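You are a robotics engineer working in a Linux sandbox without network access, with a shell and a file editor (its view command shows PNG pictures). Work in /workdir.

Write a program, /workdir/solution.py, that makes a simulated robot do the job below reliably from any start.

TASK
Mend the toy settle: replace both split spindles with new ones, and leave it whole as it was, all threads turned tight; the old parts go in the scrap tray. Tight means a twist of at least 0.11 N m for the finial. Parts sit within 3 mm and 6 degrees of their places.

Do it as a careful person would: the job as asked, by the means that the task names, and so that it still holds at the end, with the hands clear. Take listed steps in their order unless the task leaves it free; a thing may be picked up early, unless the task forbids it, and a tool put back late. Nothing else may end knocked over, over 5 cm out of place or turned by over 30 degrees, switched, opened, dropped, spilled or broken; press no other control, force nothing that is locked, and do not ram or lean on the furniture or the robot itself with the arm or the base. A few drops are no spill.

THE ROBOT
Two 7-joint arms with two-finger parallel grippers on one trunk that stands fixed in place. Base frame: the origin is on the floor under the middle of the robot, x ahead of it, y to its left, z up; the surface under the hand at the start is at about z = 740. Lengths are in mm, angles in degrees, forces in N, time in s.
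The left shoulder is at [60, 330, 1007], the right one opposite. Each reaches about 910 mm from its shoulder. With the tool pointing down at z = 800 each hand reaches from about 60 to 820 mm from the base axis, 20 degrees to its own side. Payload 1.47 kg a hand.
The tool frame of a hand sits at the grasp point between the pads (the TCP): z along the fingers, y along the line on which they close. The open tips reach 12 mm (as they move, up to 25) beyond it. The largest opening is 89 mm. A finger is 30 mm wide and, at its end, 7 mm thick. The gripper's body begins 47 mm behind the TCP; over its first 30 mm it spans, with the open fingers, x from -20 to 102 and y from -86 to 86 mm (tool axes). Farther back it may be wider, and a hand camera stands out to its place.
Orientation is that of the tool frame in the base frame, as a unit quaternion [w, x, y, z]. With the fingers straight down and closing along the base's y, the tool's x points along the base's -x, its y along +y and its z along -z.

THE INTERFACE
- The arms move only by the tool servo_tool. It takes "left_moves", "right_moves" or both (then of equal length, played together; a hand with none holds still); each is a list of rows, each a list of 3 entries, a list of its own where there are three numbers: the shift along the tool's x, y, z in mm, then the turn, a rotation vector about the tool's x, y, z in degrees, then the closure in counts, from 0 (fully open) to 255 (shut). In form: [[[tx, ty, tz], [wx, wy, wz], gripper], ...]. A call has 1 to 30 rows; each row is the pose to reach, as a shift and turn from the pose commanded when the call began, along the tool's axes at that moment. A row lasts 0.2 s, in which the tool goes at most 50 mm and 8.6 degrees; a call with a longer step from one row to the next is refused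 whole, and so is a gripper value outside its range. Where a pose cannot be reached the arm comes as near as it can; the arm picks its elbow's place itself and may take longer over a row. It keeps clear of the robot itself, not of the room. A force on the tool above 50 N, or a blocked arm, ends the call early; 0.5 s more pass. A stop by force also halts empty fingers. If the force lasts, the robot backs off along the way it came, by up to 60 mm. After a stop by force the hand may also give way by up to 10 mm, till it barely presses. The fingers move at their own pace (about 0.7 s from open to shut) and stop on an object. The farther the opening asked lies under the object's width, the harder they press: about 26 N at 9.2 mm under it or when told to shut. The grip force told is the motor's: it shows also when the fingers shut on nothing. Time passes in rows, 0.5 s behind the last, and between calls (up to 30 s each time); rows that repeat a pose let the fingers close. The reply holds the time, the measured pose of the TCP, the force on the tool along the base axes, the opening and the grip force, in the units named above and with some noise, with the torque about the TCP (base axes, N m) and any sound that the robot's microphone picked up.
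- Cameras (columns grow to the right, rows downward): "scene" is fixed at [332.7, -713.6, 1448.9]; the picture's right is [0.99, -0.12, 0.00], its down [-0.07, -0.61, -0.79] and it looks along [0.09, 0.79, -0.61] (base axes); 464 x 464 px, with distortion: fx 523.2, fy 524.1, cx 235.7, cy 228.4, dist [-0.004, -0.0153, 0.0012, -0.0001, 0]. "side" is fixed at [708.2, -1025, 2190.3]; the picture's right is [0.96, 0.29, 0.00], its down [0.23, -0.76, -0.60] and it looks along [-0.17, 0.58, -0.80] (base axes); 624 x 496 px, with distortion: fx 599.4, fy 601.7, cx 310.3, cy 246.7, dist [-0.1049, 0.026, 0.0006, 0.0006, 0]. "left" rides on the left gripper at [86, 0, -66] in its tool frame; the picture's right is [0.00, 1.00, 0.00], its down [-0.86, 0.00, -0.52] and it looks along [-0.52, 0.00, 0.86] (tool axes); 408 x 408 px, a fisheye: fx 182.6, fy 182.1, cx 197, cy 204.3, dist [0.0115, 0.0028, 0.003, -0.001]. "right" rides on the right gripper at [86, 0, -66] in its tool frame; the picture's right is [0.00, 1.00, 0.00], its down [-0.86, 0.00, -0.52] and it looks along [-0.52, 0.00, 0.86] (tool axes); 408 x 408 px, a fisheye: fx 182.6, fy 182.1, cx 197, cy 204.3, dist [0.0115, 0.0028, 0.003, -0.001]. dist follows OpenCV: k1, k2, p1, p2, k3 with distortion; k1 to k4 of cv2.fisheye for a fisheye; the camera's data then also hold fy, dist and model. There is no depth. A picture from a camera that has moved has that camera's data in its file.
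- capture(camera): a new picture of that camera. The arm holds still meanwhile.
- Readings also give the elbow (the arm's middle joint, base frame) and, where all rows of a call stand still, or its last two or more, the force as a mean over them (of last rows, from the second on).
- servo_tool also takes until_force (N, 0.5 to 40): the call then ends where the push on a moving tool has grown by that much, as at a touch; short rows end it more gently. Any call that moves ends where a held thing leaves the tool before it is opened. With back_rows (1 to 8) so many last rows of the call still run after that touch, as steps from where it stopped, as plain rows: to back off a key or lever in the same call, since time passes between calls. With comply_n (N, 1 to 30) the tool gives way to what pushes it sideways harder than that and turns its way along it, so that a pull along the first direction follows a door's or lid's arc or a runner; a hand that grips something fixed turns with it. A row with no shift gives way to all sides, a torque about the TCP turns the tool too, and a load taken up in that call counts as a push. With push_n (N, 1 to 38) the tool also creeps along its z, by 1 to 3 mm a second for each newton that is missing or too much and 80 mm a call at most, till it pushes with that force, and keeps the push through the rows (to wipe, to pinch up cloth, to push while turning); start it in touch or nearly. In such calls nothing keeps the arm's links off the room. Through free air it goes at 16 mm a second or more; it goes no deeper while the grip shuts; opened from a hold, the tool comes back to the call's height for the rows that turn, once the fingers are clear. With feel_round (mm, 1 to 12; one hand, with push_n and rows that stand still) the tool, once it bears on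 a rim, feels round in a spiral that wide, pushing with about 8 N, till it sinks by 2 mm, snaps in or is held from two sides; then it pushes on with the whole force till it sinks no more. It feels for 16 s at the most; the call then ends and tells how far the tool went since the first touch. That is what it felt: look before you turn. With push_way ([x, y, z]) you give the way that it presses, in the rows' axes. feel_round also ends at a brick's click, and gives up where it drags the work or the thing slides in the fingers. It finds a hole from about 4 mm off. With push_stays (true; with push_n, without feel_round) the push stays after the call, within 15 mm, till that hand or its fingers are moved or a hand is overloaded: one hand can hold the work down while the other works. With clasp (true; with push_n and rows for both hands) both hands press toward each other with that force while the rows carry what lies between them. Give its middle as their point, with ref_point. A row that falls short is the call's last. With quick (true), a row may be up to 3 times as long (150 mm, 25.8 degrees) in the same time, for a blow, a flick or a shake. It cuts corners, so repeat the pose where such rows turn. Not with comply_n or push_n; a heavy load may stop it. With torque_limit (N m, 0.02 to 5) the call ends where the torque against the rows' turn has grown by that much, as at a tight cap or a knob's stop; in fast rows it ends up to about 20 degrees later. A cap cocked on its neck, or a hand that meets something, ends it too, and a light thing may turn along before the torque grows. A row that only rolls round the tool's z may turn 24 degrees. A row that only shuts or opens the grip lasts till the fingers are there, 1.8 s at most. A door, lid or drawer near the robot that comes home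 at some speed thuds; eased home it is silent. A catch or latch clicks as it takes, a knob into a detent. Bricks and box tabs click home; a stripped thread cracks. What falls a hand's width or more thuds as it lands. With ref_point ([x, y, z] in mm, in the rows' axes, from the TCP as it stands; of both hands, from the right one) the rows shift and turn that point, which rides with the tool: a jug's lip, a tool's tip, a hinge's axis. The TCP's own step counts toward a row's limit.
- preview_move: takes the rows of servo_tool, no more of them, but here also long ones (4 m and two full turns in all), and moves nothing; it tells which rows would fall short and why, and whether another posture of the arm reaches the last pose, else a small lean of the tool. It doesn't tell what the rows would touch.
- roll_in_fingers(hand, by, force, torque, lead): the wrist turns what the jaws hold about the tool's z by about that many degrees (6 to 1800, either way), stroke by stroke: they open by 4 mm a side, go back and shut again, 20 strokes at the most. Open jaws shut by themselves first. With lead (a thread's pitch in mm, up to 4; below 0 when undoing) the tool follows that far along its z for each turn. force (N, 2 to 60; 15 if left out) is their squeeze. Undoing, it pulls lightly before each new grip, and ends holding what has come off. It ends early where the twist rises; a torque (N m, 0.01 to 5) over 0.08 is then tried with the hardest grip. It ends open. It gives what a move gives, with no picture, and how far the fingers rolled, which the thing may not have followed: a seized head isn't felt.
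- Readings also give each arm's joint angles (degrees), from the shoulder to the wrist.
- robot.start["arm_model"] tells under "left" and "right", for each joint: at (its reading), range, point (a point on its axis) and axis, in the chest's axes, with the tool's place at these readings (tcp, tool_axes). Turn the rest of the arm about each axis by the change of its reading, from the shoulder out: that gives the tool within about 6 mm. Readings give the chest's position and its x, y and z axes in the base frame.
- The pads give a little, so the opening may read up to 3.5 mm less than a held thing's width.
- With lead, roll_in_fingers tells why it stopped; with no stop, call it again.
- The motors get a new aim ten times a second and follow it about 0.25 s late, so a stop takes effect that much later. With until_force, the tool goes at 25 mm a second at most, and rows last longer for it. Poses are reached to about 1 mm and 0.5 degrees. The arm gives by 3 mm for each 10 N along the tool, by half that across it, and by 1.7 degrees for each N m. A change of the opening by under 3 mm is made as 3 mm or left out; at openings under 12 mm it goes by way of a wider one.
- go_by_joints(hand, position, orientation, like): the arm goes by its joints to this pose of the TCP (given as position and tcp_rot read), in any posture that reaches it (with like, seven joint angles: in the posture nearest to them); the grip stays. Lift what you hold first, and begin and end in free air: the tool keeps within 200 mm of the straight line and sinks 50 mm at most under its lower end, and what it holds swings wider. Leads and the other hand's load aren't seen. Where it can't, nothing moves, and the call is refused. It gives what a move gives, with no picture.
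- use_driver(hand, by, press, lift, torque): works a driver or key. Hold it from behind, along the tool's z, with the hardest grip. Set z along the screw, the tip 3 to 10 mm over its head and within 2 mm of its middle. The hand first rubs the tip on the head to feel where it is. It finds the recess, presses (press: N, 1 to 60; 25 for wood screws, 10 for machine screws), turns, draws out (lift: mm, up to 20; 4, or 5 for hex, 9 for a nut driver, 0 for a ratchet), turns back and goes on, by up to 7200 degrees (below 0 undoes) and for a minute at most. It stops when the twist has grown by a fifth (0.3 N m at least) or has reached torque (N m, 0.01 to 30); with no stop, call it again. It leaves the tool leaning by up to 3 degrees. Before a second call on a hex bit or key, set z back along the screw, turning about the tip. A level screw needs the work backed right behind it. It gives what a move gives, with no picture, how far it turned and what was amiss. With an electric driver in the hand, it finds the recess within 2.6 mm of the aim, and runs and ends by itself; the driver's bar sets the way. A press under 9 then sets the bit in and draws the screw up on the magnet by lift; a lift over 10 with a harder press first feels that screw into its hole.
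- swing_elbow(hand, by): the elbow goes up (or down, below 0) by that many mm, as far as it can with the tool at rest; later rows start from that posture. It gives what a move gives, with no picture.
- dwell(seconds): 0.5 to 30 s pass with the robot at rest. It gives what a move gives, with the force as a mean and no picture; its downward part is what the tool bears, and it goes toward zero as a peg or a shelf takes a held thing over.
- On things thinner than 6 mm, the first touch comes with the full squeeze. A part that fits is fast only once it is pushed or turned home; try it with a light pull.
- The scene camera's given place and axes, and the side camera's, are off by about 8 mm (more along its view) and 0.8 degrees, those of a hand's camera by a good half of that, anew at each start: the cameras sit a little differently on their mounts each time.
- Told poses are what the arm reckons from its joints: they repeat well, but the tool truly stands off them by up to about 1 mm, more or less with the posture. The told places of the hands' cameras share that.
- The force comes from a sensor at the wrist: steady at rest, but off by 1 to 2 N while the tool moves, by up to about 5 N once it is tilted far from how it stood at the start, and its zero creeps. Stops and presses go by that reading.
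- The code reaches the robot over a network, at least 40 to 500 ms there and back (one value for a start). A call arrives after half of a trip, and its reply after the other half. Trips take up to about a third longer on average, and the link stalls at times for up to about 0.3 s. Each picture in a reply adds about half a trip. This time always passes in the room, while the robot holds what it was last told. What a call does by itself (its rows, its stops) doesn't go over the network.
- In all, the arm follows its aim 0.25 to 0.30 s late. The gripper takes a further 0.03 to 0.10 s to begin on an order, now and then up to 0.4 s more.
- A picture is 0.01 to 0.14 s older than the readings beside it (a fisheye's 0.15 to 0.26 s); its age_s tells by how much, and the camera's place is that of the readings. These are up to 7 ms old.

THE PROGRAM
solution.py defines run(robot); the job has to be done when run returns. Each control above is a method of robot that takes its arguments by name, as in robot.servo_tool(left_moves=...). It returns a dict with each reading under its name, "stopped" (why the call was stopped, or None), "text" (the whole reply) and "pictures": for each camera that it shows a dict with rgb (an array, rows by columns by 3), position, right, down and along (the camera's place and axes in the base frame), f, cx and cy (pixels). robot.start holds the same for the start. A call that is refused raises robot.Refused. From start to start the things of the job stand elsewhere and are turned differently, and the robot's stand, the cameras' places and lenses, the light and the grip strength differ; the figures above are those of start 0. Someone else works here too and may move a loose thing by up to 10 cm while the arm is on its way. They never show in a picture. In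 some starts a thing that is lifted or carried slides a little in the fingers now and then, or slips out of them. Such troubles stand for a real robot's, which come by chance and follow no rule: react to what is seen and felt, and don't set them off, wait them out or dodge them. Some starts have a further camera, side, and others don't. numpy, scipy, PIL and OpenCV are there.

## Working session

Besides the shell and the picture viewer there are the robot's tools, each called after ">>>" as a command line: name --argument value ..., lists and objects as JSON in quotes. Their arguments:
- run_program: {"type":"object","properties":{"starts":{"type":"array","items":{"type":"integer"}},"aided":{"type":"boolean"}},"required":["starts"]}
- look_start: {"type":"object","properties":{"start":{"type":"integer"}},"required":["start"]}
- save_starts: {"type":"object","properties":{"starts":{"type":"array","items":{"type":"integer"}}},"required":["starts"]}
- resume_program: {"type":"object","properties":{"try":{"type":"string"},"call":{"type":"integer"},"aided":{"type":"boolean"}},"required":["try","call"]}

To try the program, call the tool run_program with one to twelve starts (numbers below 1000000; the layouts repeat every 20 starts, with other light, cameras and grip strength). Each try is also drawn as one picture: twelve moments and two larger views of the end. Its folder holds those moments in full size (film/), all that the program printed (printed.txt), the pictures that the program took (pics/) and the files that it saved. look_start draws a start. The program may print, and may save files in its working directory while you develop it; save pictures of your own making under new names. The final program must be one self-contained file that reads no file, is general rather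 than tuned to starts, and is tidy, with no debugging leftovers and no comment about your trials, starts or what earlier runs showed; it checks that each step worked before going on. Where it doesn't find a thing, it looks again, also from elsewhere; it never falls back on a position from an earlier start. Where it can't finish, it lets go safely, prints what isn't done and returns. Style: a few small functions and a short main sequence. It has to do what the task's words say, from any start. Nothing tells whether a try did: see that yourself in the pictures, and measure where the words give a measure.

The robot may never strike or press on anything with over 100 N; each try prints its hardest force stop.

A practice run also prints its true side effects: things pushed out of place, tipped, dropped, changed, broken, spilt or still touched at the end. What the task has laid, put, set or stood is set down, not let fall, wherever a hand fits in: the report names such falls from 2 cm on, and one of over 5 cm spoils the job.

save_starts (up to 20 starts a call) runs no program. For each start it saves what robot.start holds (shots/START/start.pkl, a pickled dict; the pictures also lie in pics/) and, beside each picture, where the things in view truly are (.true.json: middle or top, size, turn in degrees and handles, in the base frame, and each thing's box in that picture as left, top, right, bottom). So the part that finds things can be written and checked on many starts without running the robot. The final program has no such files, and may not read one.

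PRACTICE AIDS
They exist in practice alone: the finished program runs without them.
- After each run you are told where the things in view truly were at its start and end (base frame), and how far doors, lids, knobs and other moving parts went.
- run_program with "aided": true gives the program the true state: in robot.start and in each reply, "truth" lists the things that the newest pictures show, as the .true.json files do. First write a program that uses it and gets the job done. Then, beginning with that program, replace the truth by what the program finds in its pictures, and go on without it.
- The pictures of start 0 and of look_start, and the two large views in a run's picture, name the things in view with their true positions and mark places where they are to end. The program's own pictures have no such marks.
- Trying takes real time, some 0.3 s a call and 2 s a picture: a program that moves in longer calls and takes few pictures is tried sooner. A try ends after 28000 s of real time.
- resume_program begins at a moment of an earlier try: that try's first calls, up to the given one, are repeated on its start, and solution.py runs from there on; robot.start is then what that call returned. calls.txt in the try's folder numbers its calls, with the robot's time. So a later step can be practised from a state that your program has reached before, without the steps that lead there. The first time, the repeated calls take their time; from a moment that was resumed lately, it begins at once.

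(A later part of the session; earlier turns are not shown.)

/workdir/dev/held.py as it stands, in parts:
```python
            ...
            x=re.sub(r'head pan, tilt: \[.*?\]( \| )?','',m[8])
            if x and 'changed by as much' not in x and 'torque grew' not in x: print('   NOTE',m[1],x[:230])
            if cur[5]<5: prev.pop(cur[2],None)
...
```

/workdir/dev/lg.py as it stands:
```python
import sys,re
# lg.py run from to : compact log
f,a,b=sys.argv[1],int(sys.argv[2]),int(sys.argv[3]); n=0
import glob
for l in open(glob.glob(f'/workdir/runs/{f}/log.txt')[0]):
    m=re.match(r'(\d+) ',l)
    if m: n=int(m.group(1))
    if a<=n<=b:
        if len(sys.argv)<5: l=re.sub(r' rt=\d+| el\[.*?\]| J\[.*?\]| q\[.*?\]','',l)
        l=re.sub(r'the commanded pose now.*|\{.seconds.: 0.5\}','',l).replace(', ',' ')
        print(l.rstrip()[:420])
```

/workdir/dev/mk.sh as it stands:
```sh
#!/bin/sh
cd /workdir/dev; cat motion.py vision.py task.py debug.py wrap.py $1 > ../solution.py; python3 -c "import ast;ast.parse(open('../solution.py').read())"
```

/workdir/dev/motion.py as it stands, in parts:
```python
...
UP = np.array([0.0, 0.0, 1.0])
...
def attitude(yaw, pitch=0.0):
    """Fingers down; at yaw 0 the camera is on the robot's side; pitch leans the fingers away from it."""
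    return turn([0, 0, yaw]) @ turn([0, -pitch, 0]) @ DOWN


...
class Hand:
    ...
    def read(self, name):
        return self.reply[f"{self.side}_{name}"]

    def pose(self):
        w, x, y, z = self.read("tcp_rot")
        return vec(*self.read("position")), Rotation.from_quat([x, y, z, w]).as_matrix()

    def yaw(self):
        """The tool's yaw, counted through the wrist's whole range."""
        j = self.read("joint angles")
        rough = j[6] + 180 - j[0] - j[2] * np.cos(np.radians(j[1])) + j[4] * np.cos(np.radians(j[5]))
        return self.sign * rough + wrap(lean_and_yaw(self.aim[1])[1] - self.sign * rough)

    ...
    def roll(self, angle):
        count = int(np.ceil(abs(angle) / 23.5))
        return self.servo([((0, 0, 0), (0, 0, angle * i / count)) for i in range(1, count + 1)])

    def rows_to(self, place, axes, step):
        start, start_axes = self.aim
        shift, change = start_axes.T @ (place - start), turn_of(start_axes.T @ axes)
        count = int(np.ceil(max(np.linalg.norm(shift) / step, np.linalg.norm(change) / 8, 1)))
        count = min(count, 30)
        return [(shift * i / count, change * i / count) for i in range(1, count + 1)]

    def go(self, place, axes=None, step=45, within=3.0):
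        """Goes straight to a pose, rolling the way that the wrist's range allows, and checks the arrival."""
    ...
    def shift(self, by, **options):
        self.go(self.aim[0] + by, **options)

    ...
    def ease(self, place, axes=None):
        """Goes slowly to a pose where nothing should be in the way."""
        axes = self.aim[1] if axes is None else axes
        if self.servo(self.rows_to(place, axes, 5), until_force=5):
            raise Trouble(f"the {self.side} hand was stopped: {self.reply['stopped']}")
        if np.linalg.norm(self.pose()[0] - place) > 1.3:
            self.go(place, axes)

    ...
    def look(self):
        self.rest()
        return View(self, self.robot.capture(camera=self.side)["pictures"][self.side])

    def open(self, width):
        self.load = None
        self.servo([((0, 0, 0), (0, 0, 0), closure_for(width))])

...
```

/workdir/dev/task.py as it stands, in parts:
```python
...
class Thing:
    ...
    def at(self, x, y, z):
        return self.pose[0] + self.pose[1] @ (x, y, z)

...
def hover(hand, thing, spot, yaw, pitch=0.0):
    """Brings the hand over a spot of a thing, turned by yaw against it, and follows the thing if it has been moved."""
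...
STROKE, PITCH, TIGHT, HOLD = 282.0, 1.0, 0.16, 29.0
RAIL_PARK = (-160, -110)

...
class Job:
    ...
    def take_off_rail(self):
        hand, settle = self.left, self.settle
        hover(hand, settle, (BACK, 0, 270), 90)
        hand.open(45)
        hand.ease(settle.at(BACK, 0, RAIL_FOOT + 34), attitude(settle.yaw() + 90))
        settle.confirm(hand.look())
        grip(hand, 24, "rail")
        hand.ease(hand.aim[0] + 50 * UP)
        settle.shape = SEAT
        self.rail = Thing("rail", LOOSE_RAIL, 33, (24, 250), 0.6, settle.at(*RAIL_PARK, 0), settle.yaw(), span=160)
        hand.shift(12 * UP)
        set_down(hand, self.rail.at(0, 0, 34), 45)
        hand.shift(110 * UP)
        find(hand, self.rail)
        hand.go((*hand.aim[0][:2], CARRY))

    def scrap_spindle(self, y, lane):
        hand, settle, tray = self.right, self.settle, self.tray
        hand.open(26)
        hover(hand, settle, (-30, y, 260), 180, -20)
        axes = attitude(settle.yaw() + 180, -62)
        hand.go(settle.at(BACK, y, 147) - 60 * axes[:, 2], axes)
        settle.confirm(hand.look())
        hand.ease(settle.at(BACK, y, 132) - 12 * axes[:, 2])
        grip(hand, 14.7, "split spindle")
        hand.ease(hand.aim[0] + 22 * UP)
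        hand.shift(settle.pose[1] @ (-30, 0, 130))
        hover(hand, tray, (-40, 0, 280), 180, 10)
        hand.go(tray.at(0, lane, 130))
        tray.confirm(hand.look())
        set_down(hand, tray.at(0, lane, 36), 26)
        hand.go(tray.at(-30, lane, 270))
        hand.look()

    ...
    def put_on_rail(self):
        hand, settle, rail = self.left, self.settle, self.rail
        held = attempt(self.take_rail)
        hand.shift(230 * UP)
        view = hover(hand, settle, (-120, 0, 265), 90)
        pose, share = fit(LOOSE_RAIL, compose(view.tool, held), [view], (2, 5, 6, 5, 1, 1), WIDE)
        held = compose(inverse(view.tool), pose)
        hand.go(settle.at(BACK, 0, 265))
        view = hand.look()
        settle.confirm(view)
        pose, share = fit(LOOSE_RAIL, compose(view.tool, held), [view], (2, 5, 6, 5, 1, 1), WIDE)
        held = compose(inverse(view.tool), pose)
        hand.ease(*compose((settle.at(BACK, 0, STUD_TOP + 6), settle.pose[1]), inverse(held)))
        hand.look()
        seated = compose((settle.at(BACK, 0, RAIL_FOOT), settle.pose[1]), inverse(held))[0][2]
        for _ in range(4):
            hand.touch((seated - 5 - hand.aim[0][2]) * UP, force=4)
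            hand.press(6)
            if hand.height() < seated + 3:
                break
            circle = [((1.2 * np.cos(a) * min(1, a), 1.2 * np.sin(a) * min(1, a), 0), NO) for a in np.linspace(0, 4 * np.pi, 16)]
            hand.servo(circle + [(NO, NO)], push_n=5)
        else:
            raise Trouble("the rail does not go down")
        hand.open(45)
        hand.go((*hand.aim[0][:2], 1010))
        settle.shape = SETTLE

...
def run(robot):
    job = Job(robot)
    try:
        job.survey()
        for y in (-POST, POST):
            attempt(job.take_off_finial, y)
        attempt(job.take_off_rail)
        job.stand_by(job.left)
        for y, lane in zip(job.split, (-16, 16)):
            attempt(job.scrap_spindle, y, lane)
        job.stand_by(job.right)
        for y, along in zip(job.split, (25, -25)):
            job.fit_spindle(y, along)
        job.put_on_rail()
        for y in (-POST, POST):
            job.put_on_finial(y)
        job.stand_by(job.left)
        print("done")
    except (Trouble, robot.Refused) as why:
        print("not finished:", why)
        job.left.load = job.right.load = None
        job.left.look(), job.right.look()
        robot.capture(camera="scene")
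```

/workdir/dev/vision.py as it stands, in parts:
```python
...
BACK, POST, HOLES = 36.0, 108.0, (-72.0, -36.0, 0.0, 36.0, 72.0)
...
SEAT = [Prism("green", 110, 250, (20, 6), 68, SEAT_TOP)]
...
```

```bash
cd /workdir; python3 dev/held.py '018*' | cut -c1-260; for a in "8 279 289" "19 284 293" "21 283 293" "26 285 295" "29 153 163"; do set -- $a; echo "== $1"; python3 dev/lg.py 018_start$1 $2 $3 | grep -v "fit seen_in" | cut -c1-250; done
```

```text
018_start0/log.txt
   NOTE 5 left hand out of reach, approached as far as the arm can: row 1
   NOTE 25 right hand out of reach, approached as far as the arm can: row 1
   NOTE 28 left hand out of reach, approached as far as the arm can: row 1
   NOTE 163 right hand out of reach, approached as far as the arm can: row 1
   NOTE 206 right hand out of reach, approached as far as the arm can: row 1
   NOTE 374 left hand out of reach, approached as far as the arm can: row 1
018_start1/log.txt
   NOTE 5 left hand out of reach, approached as far as the arm can: row 1
   NOTE 25 right hand out of reach, approached as far as the arm can: row 1
   NOTE 28 left hand out of reach, approached as far as the arm can: row 1
   NOTE 163 right hand out of reach, approached as far as the arm can: row 1
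   NOTE 206 right hand out of reach, approached as far as the arm can: row 1
   NOTE 372 left hand out of reach, approached as far as the arm can: row 1
018_start10/log.txt
   NOTE 5 left hand out of reach, approached as far as the arm can: row 1
   NOTE 27 left hand out of reach, approached as far as the arm can: row 1
   NOTE 203 right hand out of reach, approached as far as the arm can: row 1
   NOTE 371 left hand out of reach, approached as far as the arm can: row 1
018_start18/log.txt
   NOTE 3 left hand out of reach, approached as far as the arm can: row 1
   NOTE 25 right hand out of reach, approached as far as the arm can: row 1
   NOTE 203 right hand out of reach, approached as far as the arm can: row 1
   NOTE 372 left hand out of reach, approached as far as the arm can: row 1
018_start19/log.txt
   NOTE 5 left hand out of reach, approached as far as the arm can: row 1
   NOTE 25 right hand out of reach, approached as far as the arm can: row 1
   NOTE 28 left hand out of reach, approached as far as the arm can: row 1
   NOTE 163 right hand out of reach, approached as far as the arm can: row 1
   NOTE 206 right hand out of reach, approached as far as the arm can: row 1
   NOTE 292 stopped in row 4 (left hand): the held thing left the tool; the commanded pose is now the measured one
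   !!! TROUBLE ('a part slipped out of the left hand',) in go.servo.check_load
018_start21/log.txt
   NOTE 5 left hand out of reach, approached as far as the arm can: row 1
   NOTE 25 right hand out of reach, approached as far as the arm can: row 1
   NOTE 162 right hand out of reach, approached as far as the arm can: row 1
   NOTE 205 right hand out of reach, approached as far as the arm can: row 1
   NOTE 292 heard: thud | stopped in row 3 (left hand): the held thing left the tool; the commanded pose is now the measured one
   !!! TROUBLE ('a part slipped out of the left hand',) in go.servo.check_load
018_start23/log.txt
   NOTE 5 left hand out of reach, approached as far as the arm can: row 1
   NOTE 25 right hand out of reach, approached as far as the arm can: row 1
   NOTE 28 left hand out of reach, approached as far as the arm can: row 1
   NOTE 162 right hand out of reach, approached as far as the arm can: row 1
   NOTE 205 right hand out of reach, approached as far as the arm can: row 1
   NOTE 359 left hand out of reach, approached as far as the arm can: row 1
   NOTE 373 left hand out of reach, approached as far as the arm can: row 1
   NOTE 407 left hand out of reach, approached as far as the arm can: row 1
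018_start24/log.txt
   NOTE 24 right hand out of reach, approached as far as the arm can: row 1
   NOTE 149 right hand out of reach, approached as far as the arm can: row 1
   NOTE 161 right hand out of reach, approached as far as the arm can: row 1
   NOTE 354 left hand out of reach, approached as far as the arm can: row 1
   NOTE 368 left hand out of reach, approached as far as the arm can: row 1
   NOTE 403 left hand out of reach, approached as far as the arm can: row 1
018_start25/log.txt
   NOTE 5 left hand out of reach, approached as far as the arm can: row 1
   NOTE 25 right hand out of reach, approached as far as the arm can: row 1
   NOTE 28 left hand out of reach, approached as far as the arm can: row 1
   NOTE 163 right hand out of reach, approached as far as the arm can: row 1
   NOTE 192 right hand out of reach, approached as far as the arm can: row 1
   NOTE 207 right hand out of reach, approached as far as the arm can: row 1
   NOTE 361 left hand out of reach, approached as far as the arm can: row 1
   NOTE 375 left hand out of reach, approached as far as the arm can: row 1
   NOTE 411 left hand out of reach, approached as far as the arm can: row 1
018_start26/log.txt
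   NOTE 5 left hand out of reach, approached as far as the arm can: row 1
   NOTE 25 right hand out of reach, approached as far as the arm can: row 1
   NOTE 28 left hand out of reach, approached as far as the arm can: row 1
   NOTE 204 right hand out of reach, approached as far as the arm can: row 1
   NOTE 294 heard: thud | stopped in row 3 (left hand): the held thing left the tool; the commanded pose is now the measured one
   !!! TROUBLE ('a part slipped out of the left hand',) in go.servo.check_load
018_start29/log.txt
   NOTE 24 right hand out of reach, approached as far as the arm can: row 1
   NOTE 161 right hand out of reach, approached as far as the arm can: row 1
   NOTE 162 heard: thud | stopped in row 8 (right hand): the held thing left the tool; the commanded pose is now the measured one
   !!! TROUBLE ('a part slipped out of the right hand',) in go.servo.check_load
018_start8/log.txt
   NOTE 24 right hand out of reach, approached as far as the arm can: row 1
   NOTE 288 heard: thud | stopped in row 3 (left hand): the held thing left the tool; the commanded pose is now the measured one
   !!! TROUBLE ('a part slipped out of the left hand',) in go.servo.check_load
== 8
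279 servo  t=420.5 l [353.3 -71.6 1005.6] F[0.0 -0.1 0.2] T[0.01 0.01 -0.01] w44.8/0.0
280 servo  t=421.9 l [352.8 -71.0 859.9] F[-0.1 0.0 0.2] T[0.0 0.01 0.0] w44.8/0.1
281 dwell  t=422.9 l [352.6 -71.1 860.0] F[0.0 -0.1 0.1] T[0.01 0.01 0.0] w44.8/0.0
282 capture left snap_047_put_on_rail.attempt.take_rail
      fit confirm ? [353.4 -72.1 740.0] [0.0 0.0 0.4] 0.90
283 servo {'until_force': 5} t=427.3 l [353.2 -72.2 773.0] F[-0.2 -0.1 0.0] T[0.01 -0.03 0.0] w44.4/0.1
284 dwell  t=428.4 l [353.3 -72.4 773.4] F[0.0 0.0 0.2] T[0.0 -0.01 0.0] w44.4/0.0
285 capture left snap_048_put_on_rail.attempt.take_rail
      fit confirm ? [353.1 -72.8 740.0] [0.0 0.0 0.5] 0.88
286 servo  t=429.9 l [353.2 -72.4 773.4] F[-0.4 0.3 0.3] T[-0.16 0.0 -0.04] w24.0/27.7
287 servo  t=431.9 l [354.3 -72.1 1003.8] F[0.2 0.0 -0.9] T[0.0 0.02 0.0] w24.0/27.7
      T crest  [354 -72 988] -90 0
288 servo  t=433.4 l [390.4 40.1 1005.3] F[0.1 -0.1 0.2] T[0.0 0.02 0.0] w0.0/23.2 heard: thud | stopped in row 3 (left hand): the held thing left the tool; the commanded pose is now the measured one
      T crest  [410 60 760] -68 0
!!! TROUBLE ('a part slipped out of the left hand',) in go.servo.check_load
289 dwell  t=434.4 l [390.4 40.1 1005.3] F[0.0 -0.1 0.2] T[0.01 0.0 0.0] w0.0/22.9
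== 19
284 servo  t=407.9 l [253.3 -72.0 1005.1] F[-0.7 0.2 -0.1] T[-0.03 -0.1 0.0] w44.6/0.1
285 servo  t=409.3 l [252.9 -71.1 860.4] F[-0.6 -0.1 -0.1] T[0.03 -0.08 0.02] w44.6/0.0
      T scrap  [495 -228 755] -84 0
286 dwell  t=410.3 l [252.8 -70.9 860.4] F[-0.5 -0.2 0.1] T[0.03 -0.08 0.01] w44.6/0.0
287 capture left snap_047_put_on_rail.attempt.take_rail
      fit confirm ? [253.2 -71.5 740.0] [0.0 -0.0 0.6] 0.95
288 servo {'until_force': 5} t=414.6 l [252.7 -71.5 773.9] F[-0.6 0.1 0.0] T[0.0 -0.08 0.01] w44.6/0.1
289 dwell  t=415.7 l [252.8 -71.5 774.2] F[-0.5 0.2 0.1] T[-0.01 -0.07 0.01] w44.6/0.1
290 capture left snap_048_put_on_rail.attempt.take_rail
      fit confirm ? [252.9 -72.1 740.0] [0.0 -0.0 0.6] 0.91
291 servo  t=417.2 l [252.8 -71.5 774.1] F[-0.6 -0.1 0.2] T[0.01 -0.09 0.01] w24.1/22.8
292 servo  t=418.4 l [252.6 -71.0 911.4] F[-0.3 0.2 -0.1] T[0.0 -0.04 0.01] w0.0/17.7 stopped in row 4 (left hand): the held thing left the tool; the commanded pose is now the measured one
      T crest  [253 -72 760] -91 0
!!! TROUBLE ('a part slipped out of the left hand',) in go.servo.check_load
293 dwell  t=419.5 l [252.7 -71.2 911.6] F[-0.6 0.0 -0.1] T[0.02 -0.07 0.01] w0.0/17.2
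== 21
283 servo  t=532.9 l [249.9 -70.9 1004.7] F[0.1 0.0 -0.2] T[-0.01 -0.02 0.01] w44.4/0.1
284 servo  t=534.7 l [249.5 -70.4 860.2] F[0.0 0.0 0.3] T[-0.01 -0.04 0.02] w44.7/0.1
285 dwell  t=536.1 l [249.8 -70.2 859.9] F[0.0 -0.1 0.3] T[0.01 -0.03 0.02] w44.4/0.1
286 capture left snap_047_put_on_rail.attempt.take_rail
      fit confirm ? [250.0 -71.2 740.0] [0.0 -0.0 -0.1] 0.96
287 servo {'until_force': 5} t=541.4 l [250.5 -70.1 773.9] F[0.0 -0.1 0.2] T[0.01 -0.03 0.02] w44.4/0.0
288 dwell  t=542.8 l [250.6 -70.1 774.1] F[0.0 -0.1 0.3] T[0.02 -0.02 0.03] w44.4/0.0
289 capture left snap_048_put_on_rail.attempt.take_rail
      fit confirm ? [249.9 -71.5 740.0] [0.0 0.0 -0.1] 0.90
290 servo  t=545.3 l [250.5 -70.0 774.0] F[0.0 -0.1 0.2] T[-0.07 -0.04 0.03] w24.1/27.8
291 servo  t=547.5 l [250.2 -70.8 1003.5] F[-0.1 0.2 -0.9] T[-0.03 -0.05 0.02] w24.1/28.0
      T crest  [250 -72 990] -90 0
292 servo  t=549.0 l [289.3 38.9 1005.0] F[-0.1 0.0 -0.1] T[0.0 -0.04 0.02] w0.0/21.6 heard: thud | stopped in row 3 (left hand): the held thing left the tool; the commanded pose is now the measured one
      T crest  [343 -12 752] -112 90
!!! TROUBLE ('a part slipped out of the left hand',) in go.servo.check_load
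293 dwell  t=550.4 l [289.4 38.8 1005.3] F[-0.3 0.0 0.2] T[0.0 -0.08 0.02] w0.0/21.7
== 26
285 capture left snap_047_put_on_rail.attempt.take_rail
      fit confirm ? [250.1 -21.3 740.0] [-0.0 -0.0 -0.1] 1.00
286 servo {'until_force': 5} t=428.4 l [250.7 -21.5 774.2] F[0.1 0.1 0.1] T[-0.02 0.01 0.0] w44.5/0.0
287 dwell  t=429.5 l [250.6 -21.3 774.0] F[0.0 0.2 0.1] T[-0.03 -0.01 0.0] w44.5/0.2
288 capture left snap_048_put_on_rail.attempt.take_rail
      fit confirm ? [249.9 -21.3 740.0] [-0.0 0.0 -0.1] 0.96
289 servo  t=431.1 l [250.6 -21.3 774.0] F[0.1 0.0 0.1] T[-0.14 0.02 0.0] w23.9/28.1
290 servo  t=433.0 l [249.6 -20.3 1004.2] F[0.1 0.2 -1.1] T[-0.05 0.01 0.0] w23.9/28.1
      T crest  [250 -20 990] -90 0
291 servo  t=434.2 l [289.6 88.0 1004.9] F[0.3 0.2 -1.1] T[-0.04 0.04 0.01] w23.9/28.1
      T crest  [290 88 991] -90 0
292 dwell  t=435.3 l [289.7 87.9 1004.6] F[0.1 0.0 -1.2] T[-0.02 0.01 0.0] w23.9/27.4
293 capture left snap_049_put_on_rail.hover.find
      fit put_on_rail ? [289.6 88.1 970.9] [0.1 -0.1 0.1] 0.92
294 servo  t=436.7 l [379.5 87.8 1005.7] F[0.2 0.5 -0.1] T[-0.08 0.03 0.0] w0.0/22.5 heard: thud | stopped in row 3 (left hand): the held thing left the tool; the commanded pose is now the measured one
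      T crest  [170 88 747] -90 48
!!! TROUBLE ('a part slipped out of the left hand',) in go.servo.check_load
295 dwell  t=437.8 l [379.2 87.8 1005.5] F[0.0 0.2 0.1] T[-0.04 0.0 0.0] w0.0/22.1
== 29
153 capture right snap_021_scrap_spindle.hover.find
154 servo  t=273.9 r [392.6 -30.9 914.9] F[0.4 -0.5 0.3] T[0.02 0.04 0.05] w26.3/0.1
155 dwell  t=275.1 r [392.4 -30.9 915.1] F[0.0 -0.3 0.0] T[0.0 0.01 0.02] w26.3/0.0
156 capture right snap_022_attempt.scrap_spindle
      fit confirm SEAT [409.7 40.6 740.0] [0.0 0.0 -0.4] 0.41
157 servo {'until_force': 5} t=278.6 r [434.8 -31.8 877.7] F[0.5 -0.3 0.1] T[-0.01 0.04 0.01] w26.3/0.0
158 servo  t=279.9 r [434.4 -31.8 877.3] F[-0.9 -0.8 0.4] T[-0.03 0.13 0.02] w14.8/28.0
      T split  [447 -32 868] -90 0
159 servo {'until_force': 5} t=281.7 r [434.4 -31.7 900.0] F[0.2 -0.6 0.2] T[0.02 0.05 0.06] w14.8/27.6
      T cream  [447 4 867] -90 0; cream  [447 40 867] -90 0; split  [447 -32 890] -90 0; split  [447 76 867] -90 0; toy se [411 40 841] -90 0
160 servo  t=283.0 r [404.2 -32.5 1029.6] F[0.3 -0.8 -0.1] T[0.03 0.01 0.06] w14.8/27.9
      T split  [416 -33 1020] -90 0
161 swing {'by': 150} t=284.2 r [404.4 -31.7 1029.8] F[0.0 -0.2 -0.2] T[-0.01 0.0 0.01] w14.8/27.7 right hand out of reach approached as far as the arm can: row 1
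      T split  [417 -32 1020] -90 0
162 servo  t=286.5 r [460.3 -176.0 1029.6] F[0.7 -0.7 0.2] T[0.11 0.08 0.01] w0.0/22.8 heard: thud | stopped in row 8 (right hand): the held thing left the tool; the commanded pose is now the measured one
      T split  [343 -194 748] -151 90
!!! TROUBLE ('a part slipped out of the right hand',) in go.servo.check_load
163 dwell  t=287.7 r [460.0 -176.2 1029.2] F[0.1 -0.7 0.0] T[0.11 0.01 0.0] w0.0/23.0
      T split  [298 -219 748] -151 90
```

```bash
cd /workdir/dev; python3 - <<'E'
m=open('motion.py').read()
m=m.replace('''        count = min(count, 30)
        return [(shift * i / count, change * i / count) for i in range(1, count + 1)]
''','''        shares = np.linspace(0, 1, min(count, 30) + 1)[1:]
        if self.load and step > 10:
            shares = (1 - np.cos(np.linspace(0, np.pi, min(3 * count, 30) + 1)[1:])) / 2
        return [(shift * share, change * share) for share in shares]
''')
m=m.replace('''        count = int(np.ceil(abs(angle) / 23.5))
''','''        count = min(int(np.ceil(abs(angle) / (12 if self.load else 23.5))), 30)
''')
open('motion.py','w').write(m)
t=open('task.py').read()
t=t.replace("RAIL_PARK = (-160, -110)","RAIL_PARK = (-145, -100)")
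t=t.replace('''        hand.ease(hand.aim[0] + 50 * UP)
        settle.shape = SEAT''','''        hand.ease(hand.aim[0] + 42 * UP)
        settle.shape = SEAT''').replace('''        hand.shift(12 * UP)
''','')
t=t.replace('''        hand.shift(230 * UP)
        view = hover(hand, settle, (-120, 0, 265), 90)''','''        hand.go(rail.at(0, 0, 46))
        hand.go(settle.at(-140, 0, 46), attitude(settle.yaw() + 90))
        view = hover(hand, settle, (-140, 0, 250), 90)''').replace("hand.go(settle.at(BACK, 0, 265))","hand.go(settle.at(BACK, 0, 250))")
t=t.replace('''        hand.shift(settle.pose[1] @ (-30, 0, 130))
        hover(hand, tray, (-40, 0, 280), 180, 10)
''','''        hand.shift(settle.pose[1] @ (-45, 0, 35))
        hand.go(settle.at(-20, -200, 190))
        hover(hand, tray, (-30, 0, 190), 180, 10)
''')
t=t.replace('''        job.left.look(), job.right.look()
''','''        robot.dwell(seconds=3)
        job.left.look(), job.right.look()
''')
open('task.py','w').write(t)
E
sed -i "s/'torque grew' not in x:/'torque grew' not in x and m[2]!='swing':/" held.py; ./mk.sh
```

```text
(no output)
```

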